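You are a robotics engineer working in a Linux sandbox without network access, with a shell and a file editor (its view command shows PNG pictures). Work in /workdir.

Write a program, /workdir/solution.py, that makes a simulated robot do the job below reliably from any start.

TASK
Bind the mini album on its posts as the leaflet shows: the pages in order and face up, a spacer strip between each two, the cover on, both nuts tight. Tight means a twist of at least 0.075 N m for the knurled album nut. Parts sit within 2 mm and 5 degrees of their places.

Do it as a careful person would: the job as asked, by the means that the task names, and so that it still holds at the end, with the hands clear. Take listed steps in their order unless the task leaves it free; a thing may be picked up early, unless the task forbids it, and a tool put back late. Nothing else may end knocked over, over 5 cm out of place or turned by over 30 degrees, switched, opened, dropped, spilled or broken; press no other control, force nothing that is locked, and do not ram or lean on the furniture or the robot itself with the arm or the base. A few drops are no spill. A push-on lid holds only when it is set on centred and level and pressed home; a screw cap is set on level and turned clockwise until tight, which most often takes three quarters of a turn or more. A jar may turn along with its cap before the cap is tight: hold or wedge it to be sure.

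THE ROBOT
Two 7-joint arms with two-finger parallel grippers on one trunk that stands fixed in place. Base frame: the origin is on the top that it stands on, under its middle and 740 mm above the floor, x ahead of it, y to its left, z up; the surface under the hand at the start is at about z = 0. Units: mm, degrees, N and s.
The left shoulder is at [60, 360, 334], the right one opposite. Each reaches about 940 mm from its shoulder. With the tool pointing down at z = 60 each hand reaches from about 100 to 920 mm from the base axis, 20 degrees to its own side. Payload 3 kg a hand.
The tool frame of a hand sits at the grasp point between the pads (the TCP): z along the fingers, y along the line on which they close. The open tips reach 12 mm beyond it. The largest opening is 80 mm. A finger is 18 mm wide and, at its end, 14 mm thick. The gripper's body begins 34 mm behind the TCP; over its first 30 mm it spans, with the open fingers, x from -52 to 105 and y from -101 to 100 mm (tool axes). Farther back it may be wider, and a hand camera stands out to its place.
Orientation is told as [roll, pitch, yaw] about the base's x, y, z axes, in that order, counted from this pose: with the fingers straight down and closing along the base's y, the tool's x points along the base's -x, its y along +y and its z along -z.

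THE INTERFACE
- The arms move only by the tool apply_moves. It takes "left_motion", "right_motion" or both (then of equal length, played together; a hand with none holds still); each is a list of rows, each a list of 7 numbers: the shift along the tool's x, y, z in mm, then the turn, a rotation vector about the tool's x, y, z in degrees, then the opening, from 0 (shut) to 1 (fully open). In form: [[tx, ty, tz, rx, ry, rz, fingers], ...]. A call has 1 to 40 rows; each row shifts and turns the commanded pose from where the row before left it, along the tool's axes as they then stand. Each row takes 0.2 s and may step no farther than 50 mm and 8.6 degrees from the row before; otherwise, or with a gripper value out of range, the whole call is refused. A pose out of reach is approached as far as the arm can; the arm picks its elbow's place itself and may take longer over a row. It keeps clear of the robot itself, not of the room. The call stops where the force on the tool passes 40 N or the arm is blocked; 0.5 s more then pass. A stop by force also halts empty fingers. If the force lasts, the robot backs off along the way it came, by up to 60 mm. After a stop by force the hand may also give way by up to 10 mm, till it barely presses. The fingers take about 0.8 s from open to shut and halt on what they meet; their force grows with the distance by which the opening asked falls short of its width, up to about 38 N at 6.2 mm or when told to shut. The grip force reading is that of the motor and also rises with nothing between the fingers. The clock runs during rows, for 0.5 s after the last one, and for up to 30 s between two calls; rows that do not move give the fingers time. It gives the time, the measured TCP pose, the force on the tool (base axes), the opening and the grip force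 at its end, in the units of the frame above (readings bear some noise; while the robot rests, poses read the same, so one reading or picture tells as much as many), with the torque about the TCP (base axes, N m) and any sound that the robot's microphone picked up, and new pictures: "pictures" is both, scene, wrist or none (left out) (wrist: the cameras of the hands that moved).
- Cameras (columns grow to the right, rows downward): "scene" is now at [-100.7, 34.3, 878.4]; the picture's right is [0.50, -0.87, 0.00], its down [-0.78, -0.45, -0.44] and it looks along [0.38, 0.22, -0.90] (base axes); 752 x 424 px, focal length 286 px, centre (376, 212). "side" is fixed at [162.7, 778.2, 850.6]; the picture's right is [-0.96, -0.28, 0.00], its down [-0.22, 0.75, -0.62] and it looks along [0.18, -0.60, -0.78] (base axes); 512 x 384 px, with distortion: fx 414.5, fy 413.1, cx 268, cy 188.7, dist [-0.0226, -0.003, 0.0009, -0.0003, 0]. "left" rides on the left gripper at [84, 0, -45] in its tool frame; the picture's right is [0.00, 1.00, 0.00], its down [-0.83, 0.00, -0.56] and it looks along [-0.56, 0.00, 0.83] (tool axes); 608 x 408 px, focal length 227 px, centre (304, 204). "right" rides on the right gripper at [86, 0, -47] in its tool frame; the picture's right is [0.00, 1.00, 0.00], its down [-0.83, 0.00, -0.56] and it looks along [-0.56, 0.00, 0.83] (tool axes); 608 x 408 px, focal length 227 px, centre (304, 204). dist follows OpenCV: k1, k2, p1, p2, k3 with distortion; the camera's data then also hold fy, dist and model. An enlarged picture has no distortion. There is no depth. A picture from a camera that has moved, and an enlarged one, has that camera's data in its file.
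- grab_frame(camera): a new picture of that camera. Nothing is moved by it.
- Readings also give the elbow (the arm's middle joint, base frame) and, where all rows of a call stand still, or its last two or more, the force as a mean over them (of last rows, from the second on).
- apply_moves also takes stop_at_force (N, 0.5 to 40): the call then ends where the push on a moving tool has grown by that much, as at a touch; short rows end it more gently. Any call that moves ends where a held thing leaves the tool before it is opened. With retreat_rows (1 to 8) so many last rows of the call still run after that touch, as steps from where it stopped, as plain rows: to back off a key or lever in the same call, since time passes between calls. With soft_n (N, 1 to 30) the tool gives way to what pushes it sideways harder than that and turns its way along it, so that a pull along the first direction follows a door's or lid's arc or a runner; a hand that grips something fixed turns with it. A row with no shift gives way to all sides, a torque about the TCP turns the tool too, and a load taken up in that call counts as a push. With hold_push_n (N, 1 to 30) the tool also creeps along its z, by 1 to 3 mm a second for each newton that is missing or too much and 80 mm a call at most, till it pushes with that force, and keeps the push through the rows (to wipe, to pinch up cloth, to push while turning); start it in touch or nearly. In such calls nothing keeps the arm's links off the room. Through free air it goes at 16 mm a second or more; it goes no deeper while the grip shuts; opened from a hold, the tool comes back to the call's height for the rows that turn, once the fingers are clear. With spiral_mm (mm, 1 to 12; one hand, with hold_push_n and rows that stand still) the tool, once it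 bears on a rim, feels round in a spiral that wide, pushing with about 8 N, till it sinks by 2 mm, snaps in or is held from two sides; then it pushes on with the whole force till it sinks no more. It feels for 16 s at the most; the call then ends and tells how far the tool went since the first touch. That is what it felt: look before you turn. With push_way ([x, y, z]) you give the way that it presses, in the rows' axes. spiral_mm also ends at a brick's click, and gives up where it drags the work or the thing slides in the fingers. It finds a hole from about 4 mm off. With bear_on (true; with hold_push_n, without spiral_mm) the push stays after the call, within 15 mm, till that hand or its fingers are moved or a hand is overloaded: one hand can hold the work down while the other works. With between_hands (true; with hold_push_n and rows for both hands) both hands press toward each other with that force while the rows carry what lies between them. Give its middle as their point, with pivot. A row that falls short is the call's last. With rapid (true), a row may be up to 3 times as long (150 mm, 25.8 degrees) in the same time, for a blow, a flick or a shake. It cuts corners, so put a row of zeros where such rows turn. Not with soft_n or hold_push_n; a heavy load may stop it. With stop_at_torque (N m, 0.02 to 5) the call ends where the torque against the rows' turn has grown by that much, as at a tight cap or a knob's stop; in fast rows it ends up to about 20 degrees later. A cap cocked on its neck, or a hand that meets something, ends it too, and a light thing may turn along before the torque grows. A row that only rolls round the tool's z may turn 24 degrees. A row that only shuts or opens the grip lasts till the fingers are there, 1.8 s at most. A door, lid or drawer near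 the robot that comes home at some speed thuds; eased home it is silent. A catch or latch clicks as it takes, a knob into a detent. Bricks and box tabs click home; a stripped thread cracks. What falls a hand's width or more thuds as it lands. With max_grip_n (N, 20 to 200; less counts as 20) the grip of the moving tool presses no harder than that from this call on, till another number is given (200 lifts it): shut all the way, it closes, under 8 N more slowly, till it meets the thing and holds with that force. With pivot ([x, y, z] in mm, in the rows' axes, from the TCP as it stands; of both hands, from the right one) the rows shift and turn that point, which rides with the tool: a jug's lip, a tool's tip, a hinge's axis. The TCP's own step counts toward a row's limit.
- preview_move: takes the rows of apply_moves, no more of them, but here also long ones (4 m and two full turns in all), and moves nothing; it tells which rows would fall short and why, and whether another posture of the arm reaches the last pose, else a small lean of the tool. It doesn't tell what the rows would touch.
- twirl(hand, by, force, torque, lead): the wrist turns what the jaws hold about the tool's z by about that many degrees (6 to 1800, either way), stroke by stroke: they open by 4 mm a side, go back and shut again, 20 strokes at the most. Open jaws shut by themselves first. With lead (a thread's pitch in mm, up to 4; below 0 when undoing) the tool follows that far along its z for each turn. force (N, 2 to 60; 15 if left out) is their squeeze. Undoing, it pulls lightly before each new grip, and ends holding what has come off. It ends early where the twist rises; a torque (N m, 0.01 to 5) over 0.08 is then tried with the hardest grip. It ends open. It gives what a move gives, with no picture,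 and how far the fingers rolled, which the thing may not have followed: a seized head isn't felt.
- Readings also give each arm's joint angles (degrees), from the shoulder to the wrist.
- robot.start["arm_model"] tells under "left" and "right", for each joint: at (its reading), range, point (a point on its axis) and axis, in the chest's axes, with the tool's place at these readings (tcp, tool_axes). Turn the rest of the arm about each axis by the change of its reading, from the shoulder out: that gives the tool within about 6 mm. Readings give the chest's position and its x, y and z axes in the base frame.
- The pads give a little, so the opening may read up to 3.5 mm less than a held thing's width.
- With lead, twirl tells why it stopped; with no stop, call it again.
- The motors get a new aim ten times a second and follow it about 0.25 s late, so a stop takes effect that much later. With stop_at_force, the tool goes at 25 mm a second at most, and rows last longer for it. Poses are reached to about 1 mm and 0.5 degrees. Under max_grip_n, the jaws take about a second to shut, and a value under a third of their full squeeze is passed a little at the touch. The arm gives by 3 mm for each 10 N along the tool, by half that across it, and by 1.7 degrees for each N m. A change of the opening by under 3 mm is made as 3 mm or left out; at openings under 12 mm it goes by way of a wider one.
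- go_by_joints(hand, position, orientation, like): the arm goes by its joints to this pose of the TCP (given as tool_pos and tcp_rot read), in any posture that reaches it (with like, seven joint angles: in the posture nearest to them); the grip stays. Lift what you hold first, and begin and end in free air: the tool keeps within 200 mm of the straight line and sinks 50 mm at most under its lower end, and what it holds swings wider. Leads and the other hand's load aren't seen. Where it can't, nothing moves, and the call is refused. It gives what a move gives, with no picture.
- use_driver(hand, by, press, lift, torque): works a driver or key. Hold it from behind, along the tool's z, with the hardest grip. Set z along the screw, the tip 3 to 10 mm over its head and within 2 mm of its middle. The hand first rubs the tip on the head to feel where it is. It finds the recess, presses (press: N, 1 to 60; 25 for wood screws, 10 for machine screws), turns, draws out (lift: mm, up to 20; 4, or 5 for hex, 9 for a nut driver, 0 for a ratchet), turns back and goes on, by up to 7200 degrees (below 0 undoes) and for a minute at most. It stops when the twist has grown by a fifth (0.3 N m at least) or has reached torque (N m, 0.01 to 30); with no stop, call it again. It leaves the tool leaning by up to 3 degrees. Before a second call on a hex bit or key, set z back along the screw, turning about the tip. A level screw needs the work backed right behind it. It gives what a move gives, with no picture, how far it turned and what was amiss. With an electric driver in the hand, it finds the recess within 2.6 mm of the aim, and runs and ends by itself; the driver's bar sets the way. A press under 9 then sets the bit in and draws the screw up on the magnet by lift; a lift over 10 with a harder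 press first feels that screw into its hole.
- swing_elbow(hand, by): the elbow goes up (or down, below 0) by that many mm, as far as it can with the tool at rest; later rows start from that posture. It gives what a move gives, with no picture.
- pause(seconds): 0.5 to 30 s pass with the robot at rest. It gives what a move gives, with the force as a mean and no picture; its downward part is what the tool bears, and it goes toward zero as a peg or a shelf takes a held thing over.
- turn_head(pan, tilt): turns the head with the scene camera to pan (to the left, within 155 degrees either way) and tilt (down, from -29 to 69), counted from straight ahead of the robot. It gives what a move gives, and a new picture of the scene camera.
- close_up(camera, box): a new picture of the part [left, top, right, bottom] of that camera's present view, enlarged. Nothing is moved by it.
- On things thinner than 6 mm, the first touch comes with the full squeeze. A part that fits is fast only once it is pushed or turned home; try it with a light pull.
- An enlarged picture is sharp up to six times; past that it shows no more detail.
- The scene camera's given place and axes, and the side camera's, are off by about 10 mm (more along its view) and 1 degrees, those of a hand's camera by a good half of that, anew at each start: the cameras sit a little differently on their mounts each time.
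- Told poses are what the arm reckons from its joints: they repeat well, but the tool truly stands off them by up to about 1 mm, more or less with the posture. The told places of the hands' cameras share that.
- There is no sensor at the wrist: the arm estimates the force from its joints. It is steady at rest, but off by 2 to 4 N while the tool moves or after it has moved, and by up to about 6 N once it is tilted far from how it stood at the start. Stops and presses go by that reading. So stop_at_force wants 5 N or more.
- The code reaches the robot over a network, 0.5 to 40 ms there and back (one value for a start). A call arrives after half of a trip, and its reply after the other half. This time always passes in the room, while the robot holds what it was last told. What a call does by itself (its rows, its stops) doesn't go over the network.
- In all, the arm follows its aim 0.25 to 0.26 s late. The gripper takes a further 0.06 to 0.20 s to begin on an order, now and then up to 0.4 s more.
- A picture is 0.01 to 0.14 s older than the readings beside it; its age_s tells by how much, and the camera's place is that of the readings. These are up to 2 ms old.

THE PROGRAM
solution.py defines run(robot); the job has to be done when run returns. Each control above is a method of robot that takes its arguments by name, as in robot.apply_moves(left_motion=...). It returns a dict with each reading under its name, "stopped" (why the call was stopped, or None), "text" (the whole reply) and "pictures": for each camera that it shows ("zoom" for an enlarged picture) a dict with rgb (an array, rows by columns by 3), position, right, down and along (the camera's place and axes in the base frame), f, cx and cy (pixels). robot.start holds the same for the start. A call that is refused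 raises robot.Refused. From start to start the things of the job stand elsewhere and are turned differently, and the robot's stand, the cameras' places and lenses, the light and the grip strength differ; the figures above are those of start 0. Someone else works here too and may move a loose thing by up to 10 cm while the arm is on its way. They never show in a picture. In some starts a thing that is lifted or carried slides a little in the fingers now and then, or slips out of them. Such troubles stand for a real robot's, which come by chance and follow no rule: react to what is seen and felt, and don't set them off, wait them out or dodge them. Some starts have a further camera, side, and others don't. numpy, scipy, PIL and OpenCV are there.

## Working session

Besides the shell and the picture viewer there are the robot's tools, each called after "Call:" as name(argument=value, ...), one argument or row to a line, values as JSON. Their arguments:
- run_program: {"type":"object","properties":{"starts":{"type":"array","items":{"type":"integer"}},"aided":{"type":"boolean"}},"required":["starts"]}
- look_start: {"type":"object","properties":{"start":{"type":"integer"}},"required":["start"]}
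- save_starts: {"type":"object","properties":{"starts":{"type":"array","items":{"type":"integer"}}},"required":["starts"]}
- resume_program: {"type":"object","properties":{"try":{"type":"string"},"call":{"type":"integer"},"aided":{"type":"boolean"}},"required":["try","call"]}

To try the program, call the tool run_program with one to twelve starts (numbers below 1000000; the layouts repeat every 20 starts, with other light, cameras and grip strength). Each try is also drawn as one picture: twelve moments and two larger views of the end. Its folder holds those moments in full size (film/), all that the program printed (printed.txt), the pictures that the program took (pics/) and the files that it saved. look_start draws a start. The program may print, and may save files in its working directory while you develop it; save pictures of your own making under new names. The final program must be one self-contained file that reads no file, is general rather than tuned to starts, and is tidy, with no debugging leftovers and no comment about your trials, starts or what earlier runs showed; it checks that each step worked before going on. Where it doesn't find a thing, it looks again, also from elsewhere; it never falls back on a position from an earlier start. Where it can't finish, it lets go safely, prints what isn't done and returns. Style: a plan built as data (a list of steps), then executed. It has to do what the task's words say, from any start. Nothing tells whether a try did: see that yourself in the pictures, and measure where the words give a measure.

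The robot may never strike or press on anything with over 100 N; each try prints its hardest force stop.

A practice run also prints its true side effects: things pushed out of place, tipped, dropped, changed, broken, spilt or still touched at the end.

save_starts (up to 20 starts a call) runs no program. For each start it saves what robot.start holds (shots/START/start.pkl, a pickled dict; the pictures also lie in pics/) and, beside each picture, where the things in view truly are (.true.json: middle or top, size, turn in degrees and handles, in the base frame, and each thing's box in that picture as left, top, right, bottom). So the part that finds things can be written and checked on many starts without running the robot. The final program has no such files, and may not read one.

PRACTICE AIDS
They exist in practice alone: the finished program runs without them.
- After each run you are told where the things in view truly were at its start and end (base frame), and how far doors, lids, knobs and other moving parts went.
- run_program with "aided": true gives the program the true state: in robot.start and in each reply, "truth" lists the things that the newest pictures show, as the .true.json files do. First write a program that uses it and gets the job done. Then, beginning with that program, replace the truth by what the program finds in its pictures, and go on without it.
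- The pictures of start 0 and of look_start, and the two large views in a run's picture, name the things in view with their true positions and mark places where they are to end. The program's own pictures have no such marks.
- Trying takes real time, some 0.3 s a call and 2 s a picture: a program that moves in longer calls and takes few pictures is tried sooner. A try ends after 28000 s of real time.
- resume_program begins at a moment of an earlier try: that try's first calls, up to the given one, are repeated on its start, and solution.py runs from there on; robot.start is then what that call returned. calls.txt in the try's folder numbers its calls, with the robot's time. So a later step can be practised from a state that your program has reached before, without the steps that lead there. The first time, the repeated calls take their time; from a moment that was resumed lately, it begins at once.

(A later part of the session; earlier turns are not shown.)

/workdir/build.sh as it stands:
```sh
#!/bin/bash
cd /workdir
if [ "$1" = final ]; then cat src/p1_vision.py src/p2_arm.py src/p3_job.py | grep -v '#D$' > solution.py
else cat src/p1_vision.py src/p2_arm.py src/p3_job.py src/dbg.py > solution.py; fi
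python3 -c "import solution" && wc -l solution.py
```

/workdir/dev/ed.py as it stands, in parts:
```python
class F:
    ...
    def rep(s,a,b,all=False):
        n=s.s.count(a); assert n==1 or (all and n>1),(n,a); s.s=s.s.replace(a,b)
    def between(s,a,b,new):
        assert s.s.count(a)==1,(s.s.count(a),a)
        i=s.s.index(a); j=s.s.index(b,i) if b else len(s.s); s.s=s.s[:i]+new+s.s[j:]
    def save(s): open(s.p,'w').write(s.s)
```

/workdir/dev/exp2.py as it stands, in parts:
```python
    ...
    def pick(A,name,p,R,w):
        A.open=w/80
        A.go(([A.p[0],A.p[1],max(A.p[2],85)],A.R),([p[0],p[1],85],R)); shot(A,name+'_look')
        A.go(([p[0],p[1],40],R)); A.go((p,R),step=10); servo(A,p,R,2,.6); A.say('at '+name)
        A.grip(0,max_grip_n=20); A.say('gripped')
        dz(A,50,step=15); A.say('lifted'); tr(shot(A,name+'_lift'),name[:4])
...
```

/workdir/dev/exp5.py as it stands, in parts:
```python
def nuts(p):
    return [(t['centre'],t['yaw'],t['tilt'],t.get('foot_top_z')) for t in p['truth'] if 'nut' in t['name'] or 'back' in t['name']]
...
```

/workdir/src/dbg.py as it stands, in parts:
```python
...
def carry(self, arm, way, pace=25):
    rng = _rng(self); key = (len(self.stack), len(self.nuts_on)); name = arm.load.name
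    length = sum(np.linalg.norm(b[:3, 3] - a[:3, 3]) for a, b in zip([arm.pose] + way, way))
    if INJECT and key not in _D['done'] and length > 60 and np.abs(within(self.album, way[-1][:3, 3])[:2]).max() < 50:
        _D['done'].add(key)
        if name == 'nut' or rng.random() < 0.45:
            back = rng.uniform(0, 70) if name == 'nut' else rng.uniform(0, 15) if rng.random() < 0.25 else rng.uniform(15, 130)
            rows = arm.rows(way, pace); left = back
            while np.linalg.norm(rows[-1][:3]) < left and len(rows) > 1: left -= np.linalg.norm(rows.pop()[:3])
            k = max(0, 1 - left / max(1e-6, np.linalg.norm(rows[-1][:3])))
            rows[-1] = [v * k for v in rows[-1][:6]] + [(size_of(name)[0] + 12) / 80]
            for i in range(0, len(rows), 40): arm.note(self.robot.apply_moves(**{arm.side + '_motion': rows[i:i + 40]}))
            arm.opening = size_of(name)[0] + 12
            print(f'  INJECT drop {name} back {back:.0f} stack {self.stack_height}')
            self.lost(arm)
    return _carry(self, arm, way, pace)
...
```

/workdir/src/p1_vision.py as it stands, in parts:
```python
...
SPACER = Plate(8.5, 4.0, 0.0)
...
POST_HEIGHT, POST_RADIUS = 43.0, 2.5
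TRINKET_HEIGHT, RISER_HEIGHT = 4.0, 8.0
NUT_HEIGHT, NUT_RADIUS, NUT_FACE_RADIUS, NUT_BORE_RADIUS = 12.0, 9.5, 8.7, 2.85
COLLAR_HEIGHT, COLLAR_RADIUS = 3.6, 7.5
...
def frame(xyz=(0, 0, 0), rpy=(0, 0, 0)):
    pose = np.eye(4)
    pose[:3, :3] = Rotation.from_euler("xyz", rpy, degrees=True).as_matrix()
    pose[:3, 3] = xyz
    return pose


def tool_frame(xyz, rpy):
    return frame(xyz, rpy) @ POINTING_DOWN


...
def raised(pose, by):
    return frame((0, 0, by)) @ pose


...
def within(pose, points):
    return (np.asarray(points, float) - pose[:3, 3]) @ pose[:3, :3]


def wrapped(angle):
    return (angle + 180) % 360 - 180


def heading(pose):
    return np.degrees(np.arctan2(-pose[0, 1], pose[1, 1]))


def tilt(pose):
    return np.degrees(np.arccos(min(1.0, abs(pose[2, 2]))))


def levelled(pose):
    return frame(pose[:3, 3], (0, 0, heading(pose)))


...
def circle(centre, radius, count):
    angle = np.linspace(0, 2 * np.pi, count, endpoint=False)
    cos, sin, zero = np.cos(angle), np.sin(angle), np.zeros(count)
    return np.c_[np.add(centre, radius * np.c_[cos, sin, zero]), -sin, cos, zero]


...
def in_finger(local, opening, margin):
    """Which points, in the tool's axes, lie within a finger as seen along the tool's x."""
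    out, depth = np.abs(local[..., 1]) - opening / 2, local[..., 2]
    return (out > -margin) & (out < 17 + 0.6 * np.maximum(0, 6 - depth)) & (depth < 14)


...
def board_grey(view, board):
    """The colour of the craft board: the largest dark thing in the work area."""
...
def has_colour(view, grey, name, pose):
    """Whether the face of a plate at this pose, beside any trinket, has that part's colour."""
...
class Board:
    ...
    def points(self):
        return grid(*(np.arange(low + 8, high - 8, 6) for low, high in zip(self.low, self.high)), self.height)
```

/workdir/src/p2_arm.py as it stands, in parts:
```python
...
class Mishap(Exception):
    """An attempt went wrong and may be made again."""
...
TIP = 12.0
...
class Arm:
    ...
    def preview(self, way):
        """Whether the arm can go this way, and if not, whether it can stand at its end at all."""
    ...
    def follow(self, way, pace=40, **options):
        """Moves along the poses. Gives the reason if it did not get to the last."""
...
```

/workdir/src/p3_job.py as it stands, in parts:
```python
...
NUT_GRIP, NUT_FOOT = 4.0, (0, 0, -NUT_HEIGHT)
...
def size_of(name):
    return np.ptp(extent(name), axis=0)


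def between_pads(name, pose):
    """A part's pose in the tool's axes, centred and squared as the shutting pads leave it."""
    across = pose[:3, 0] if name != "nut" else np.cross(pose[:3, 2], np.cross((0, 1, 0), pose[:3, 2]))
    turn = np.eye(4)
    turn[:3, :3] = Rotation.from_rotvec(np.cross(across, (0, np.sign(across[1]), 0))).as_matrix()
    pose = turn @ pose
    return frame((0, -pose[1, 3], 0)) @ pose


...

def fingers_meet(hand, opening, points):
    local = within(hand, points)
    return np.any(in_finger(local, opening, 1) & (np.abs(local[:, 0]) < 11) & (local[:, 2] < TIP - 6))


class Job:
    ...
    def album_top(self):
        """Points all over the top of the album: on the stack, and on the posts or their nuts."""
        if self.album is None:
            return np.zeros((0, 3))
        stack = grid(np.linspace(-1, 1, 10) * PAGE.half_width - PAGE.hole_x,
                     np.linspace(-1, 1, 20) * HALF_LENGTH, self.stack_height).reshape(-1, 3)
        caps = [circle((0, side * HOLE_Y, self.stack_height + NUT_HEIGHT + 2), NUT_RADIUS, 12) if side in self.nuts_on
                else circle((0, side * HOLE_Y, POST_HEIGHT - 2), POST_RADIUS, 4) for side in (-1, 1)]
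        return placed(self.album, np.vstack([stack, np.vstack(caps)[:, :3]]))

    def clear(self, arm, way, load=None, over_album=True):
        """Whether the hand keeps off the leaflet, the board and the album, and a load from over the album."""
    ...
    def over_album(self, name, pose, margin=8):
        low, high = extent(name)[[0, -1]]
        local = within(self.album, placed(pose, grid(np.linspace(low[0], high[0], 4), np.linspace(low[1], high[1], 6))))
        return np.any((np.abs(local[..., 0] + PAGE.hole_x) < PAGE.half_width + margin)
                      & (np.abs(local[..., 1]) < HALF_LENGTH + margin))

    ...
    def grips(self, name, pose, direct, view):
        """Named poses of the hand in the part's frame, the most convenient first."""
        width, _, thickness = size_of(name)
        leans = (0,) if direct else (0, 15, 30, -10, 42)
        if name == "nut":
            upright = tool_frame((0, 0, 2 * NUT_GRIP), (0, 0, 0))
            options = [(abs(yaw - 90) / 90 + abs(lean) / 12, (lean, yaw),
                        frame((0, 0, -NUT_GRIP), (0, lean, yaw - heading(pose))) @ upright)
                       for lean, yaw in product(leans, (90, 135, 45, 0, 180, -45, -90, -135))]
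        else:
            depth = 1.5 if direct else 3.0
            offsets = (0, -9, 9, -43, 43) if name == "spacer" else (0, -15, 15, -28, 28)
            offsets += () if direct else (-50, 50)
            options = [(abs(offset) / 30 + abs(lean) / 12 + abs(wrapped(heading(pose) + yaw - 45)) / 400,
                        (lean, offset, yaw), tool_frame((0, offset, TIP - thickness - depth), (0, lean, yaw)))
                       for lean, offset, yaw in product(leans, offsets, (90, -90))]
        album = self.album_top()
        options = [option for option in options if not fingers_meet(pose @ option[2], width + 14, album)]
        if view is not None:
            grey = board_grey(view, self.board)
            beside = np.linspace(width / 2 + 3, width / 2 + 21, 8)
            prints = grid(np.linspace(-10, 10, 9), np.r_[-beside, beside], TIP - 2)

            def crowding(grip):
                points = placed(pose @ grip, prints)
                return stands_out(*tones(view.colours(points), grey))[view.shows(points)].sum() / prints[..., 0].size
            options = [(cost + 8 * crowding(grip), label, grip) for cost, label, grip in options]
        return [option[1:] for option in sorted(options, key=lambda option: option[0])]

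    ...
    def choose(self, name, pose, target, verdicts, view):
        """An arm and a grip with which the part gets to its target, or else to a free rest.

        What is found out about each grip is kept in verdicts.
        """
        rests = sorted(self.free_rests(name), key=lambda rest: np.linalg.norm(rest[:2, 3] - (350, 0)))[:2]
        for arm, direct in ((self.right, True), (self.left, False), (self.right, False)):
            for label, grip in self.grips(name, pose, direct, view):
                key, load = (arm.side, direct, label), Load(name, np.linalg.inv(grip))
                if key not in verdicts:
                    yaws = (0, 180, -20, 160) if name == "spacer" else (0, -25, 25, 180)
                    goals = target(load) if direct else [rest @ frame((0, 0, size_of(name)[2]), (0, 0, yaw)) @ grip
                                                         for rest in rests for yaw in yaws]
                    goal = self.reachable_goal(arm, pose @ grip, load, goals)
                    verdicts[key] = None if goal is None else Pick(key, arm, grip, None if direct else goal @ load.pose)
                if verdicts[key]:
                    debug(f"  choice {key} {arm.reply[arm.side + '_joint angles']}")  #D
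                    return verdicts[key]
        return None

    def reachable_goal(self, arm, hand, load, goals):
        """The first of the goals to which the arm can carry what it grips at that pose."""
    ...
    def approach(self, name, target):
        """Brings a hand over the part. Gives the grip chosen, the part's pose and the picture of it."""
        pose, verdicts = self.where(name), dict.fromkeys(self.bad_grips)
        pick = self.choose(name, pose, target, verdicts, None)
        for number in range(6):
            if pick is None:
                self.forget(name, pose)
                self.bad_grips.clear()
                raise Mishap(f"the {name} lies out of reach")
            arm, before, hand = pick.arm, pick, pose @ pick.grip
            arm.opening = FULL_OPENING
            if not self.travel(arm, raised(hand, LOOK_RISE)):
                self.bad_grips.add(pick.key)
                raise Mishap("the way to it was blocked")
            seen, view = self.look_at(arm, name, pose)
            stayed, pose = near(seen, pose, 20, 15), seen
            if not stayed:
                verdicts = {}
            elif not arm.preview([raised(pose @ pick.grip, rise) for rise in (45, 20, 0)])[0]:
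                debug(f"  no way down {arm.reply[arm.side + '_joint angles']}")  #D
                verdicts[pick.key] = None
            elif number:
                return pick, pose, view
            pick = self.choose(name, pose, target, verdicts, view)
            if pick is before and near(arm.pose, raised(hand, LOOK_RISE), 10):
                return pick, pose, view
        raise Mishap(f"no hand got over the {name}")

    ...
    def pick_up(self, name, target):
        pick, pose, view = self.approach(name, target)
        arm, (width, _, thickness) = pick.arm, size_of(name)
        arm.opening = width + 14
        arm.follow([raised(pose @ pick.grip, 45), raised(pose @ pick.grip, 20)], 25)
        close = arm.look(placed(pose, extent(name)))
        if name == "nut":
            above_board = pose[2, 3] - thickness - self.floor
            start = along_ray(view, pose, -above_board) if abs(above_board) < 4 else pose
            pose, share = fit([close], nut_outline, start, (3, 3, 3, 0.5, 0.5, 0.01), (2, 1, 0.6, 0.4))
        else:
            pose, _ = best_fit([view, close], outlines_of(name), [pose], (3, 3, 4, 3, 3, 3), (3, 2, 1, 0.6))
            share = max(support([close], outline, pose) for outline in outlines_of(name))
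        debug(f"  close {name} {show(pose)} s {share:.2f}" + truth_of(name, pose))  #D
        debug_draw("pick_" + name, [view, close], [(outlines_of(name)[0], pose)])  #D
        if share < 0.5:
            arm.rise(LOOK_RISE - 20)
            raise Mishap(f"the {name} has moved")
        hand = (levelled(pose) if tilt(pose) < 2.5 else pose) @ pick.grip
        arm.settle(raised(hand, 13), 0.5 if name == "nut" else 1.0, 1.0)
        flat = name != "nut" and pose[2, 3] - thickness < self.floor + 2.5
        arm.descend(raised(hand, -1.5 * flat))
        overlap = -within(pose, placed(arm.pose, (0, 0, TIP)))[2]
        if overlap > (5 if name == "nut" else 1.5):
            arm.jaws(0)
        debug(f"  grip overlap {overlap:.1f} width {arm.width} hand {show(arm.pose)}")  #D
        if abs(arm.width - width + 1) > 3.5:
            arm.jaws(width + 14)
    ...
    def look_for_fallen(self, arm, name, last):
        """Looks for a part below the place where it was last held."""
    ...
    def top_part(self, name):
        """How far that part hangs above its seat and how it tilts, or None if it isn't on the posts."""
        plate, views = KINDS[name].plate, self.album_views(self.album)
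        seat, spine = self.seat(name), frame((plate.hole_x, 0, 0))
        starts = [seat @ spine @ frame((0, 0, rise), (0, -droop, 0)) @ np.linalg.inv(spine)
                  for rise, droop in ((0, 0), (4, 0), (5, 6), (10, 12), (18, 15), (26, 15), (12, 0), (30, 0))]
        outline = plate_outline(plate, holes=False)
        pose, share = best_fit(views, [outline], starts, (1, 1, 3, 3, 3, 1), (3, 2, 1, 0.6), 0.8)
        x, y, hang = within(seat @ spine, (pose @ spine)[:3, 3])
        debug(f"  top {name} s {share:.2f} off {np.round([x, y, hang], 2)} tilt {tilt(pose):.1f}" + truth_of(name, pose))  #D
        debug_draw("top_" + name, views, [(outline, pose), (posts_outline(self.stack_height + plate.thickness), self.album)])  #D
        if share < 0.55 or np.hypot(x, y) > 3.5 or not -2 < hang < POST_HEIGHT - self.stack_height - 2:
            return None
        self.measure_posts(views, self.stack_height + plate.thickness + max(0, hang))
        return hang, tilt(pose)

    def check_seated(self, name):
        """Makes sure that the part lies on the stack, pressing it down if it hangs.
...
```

```bash
cd /workdir; cp -r src src_020; cat > dev/e1.py <<'E'
exec(open('/workdir/dev/ed.py').read()); f=F('p3_job')
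f.rep('''def between_pads(name, pose):''','''def as_gripped(name, pose):
    """The pose that the hand goes by. A spacer that lies rolled on one edge is taken with upright fingers."""
    if tilt(pose) < 2.5:
        return levelled(pose)
    if name != "spacer":
        return pose
    return raised(pose @ frame(rpy=(0, np.degrees(np.arcsin(pose[2, 0])), 0)), -SPACER.half_width * abs(pose[2, 0]))


def between_pads(name, pose):''')
f.rep('''def fingers_meet(hand, opening, points):
    local = within(hand, points)
    return np.any(in_finger(local, opening, 1) & (np.abs(local[:, 0]) < 11) & (local[:, 2] < TIP - 6))
''','''def fingers_meet(hand, opening, points):
    """How far short of that pose the fingers come down on one of the points."""
    local = within(hand, points)
    return np.max(TIP - local[:, 2], where=in_finger(local, opening, 1) & (np.abs(local[:, 0]) < 11), initial=0)
''')
f.rep('''"""Points all over the top of the album: on the stack, and on the posts or their nuts."""''','''"""Points all over the top of the album: on the stack, its trinket, and the posts or their nuts."""''')
f.rep('''        caps = [circle((0, side''','''        stack[:, 2] += TRINKET_HEIGHT * np.all(np.abs(stack[:, :2] - (TRINKET_X, 0)) < TRINKET_RADIUS, 1)
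        caps = [circle((0, side''')
f.between('''        width, _, thickness = size_of(name)
        leans = (0,)''','''        if view is not None:
            grey''','''        if direct and tilt(pose) > 12:
            return []
        (width, _, thickness), pose = size_of(name), as_gripped(name, pose)
        leans = (0,) if direct else (0, 15, 30, -10, 42)
        if name == "nut":
            upright = tool_frame((0, 0, 2 * NUT_GRIP), (0, 0, 0))
            options = [(abs(yaw - 90) / 90 + abs(lean) / 12, (lean, yaw),
                        frame((0, 0, -NUT_GRIP), (0, lean, yaw - heading(pose))) @ upright)
                       for lean, yaw in product(leans, (90, 135, 45, 0, 180, -45, -90, -135))]
        else:
            depth = 1.5 if direct else 3.0
            offsets = (0, -9, 9, -43, 43) if name == "spacer" else (0, -15, 15, -28, 28)
            if not direct:
                offsets += (-25, 25, -54, 54) if name == "spacer" else (-50, 50)
            options = [(abs(offset) / 30 + abs(lean) / 12 + abs(wrapped(heading(pose) + yaw - 45)) / 400,
                        (lean, offset, yaw), tool_frame((0, offset, TIP - thickness - depth), (0, lean, yaw)))
                       for lean, offset, yaw in product(leans, offsets, (90, -90))]
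        album = self.album_top()
        options = [(cost + short, label, grip) for cost, label, grip in options
                   if (short := fingers_meet(pose @ grip, width + 14, album)) < 6]
''')
f.rep('''goal = self.reachable_goal(arm, pose @ grip, load, goals)''','''goal = self.reachable_goal(arm, as_gripped(name, pose) @ grip, load, goals)''')
f.rep('''                self.bad_grips.clear()
                raise Mishap(f"the {name} lies out of reach")
            arm, before, hand = pick.arm, pick, pose @ pick.grip''','''                self.bad_grips.clear()
                if self.over_album(name, pose):
                    self.look_for_fallen(self.right, name, pose)
                raise Mishap(f"the {name} lies out of reach")
            arm, before, hand = pick.arm, pick, as_gripped(name, pose) @ pick.grip''')
f.rep('''elif not arm.preview([raised(pose @ pick.grip, rise) for rise in (45, 20, 0)])[0]:''','''elif not arm.preview([raised(as_gripped(name, pose) @ pick.grip, rise) for rise in (45, 20, 0)])[0]:''')
f.rep('''arm.follow([raised(pose @ pick.grip, 45), raised(pose @ pick.grip, 20)], 25)''','''arm.follow([raised(as_gripped(name, pose) @ pick.grip, rise) for rise in (45, 20)], 25)''')
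f.rep('''        hand = (levelled(pose) if tilt(pose) < 2.5 else pose) @ pick.grip
''','''        pose = as_gripped(name, pose)
        hand = pose @ pick.grip
''')
f.rep('''        if share < 0.55 or np.hypot(x, y) > 3.5 or not -2 < hang < POST_HEIGHT - self.stack_height - 2:
            return None
''','''        if share < 0.55 or np.hypot(x, y) > 3.5 or not -2 < hang < POST_HEIGHT - self.stack_height - 2:
            return None
        grey = board_grey(self.overview, self.board)
        if (share < 0.8 or hang < -1) and not any(has_colour(view, grey, name, pose) for view in views):
            return None
''')
f.save()
f=F('p1_vision')
f.rep('''TRINKET_HEIGHT, RISER_HEIGHT = 4.0, 8.0
''','''TRINKET_HEIGHT, TRINKET_RADIUS, TRINKET_X = 4.0, 14.0, -24.0
RISER_HEIGHT = 8.0
''')
f.save()
f=F('dbg')
f.rep("rng.random() < 0.45:","rng.random() < (0.45 if name == 'spacer' else 0.2):")
f.save()
E
cat dev/ed.py; python3 dev/e1.py && ./build.sh && diff src_020/p3_job.py src/p3_job.py | head -120; python3 -V
```

```text
class F:
    def __init__(s,p): s.p='/workdir/src/'+p+'.py'; s.s=open(s.p).read()
    def rep(s,a,b,all=False):
        n=s.s.count(a); assert n==1 or (all and n>1),(n,a); s.s=s.s.replace(a,b)
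    def between(s,a,b,new):
        assert s.s.count(a)==1,(s.s.count(a),a)
        i=s.s.index(a); j=s.s.index(b,i) if b else len(s.s); s.s=s.s[:i]+new+s.s[j:]
    def save(s): open(s.p,'w').write(s.s)
1782 solution.py
30a31,39
> def as_gripped(name, pose):
>     """The pose that the hand goes by. A spacer that lies rolled on one edge is taken with upright fingers."""
>     if tilt(pose) < 2.5:
>         return levelled(pose)
>     if name != "spacer":
>         return pose
>     return raised(pose @ frame(rpy=(0, np.degrees(np.arcsin(pose[2, 0])), 0)), -SPACER.half_width * abs(pose[2, 0]))
> 
> 
47a57
>     """How far short of that pose the fingers come down on one of the points."""
49c59
<     return np.any(in_finger(local, opening, 1) & (np.abs(local[:, 0]) < 11) & (local[:, 2] < TIP - 6))
---
>     return np.max(TIP - local[:, 2], where=in_finger(local, opening, 1) & (np.abs(local[:, 0]) < 11), initial=0)
73c83
<         """Points all over the top of the album: on the stack, and on the posts or their nuts."""
---
>         """Points all over the top of the album: on the stack, its trinket, and the posts or their nuts."""
77a88
>         stack[:, 2] += TRINKET_HEIGHT * np.all(np.abs(stack[:, :2] - (TRINKET_X, 0)) < TRINKET_RADIUS, 1)
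316c327,329
<         width, _, thickness = size_of(name)
---
>         if direct and tilt(pose) > 12:
>             return []
>         (width, _, thickness), pose = size_of(name), as_gripped(name, pose)
326c339,340
<             offsets += () if direct else (-50, 50)
---
>             if not direct:
>                 offsets += (-25, 25, -54, 54) if name == "spacer" else (-50, 50)
331c345,346
<         options = [option for option in options if not fingers_meet(pose @ option[2], width + 14, album)]
---
>         options = [(cost + short, label, grip) for cost, label, grip in options
>                    if (short := fingers_meet(pose @ grip, width + 14, album)) < 6]
361c376
<                     goal = self.reachable_goal(arm, pose @ grip, load, goals)
---
>                     goal = self.reachable_goal(arm, as_gripped(name, pose) @ grip, load, goals)
393a409,410
>                 if self.over_album(name, pose):
>                     self.look_for_fallen(self.right, name, pose)
395c412
<             arm, before, hand = pick.arm, pick, pose @ pick.grip
---
>             arm, before, hand = pick.arm, pick, as_gripped(name, pose) @ pick.grip
404c421
<             elif not arm.preview([raised(pose @ pick.grip, rise) for rise in (45, 20, 0)])[0]:
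---
>             elif not arm.preview([raised(as_gripped(name, pose) @ pick.grip, rise) for rise in (45, 20, 0)])[0]:
434c451
<         arm.follow([raised(pose @ pick.grip, 45), raised(pose @ pick.grip, 20)], 25)
---
>         arm.follow([raised(as_gripped(name, pose) @ pick.grip, rise) for rise in (45, 20)], 25)
448c465,466
<         hand = (levelled(pose) if tilt(pose) < 2.5 else pose) @ pick.grip
---
>         pose = as_gripped(name, pose)
>         hand = pose @ pick.grip
694a713,715
>             return None
>         grey = board_grey(self.overview, self.board)
>         if (share < 0.8 or hang < -1) and not any(has_colour(view, grey, name, pose) for view in views):
Python 3.13.15
```

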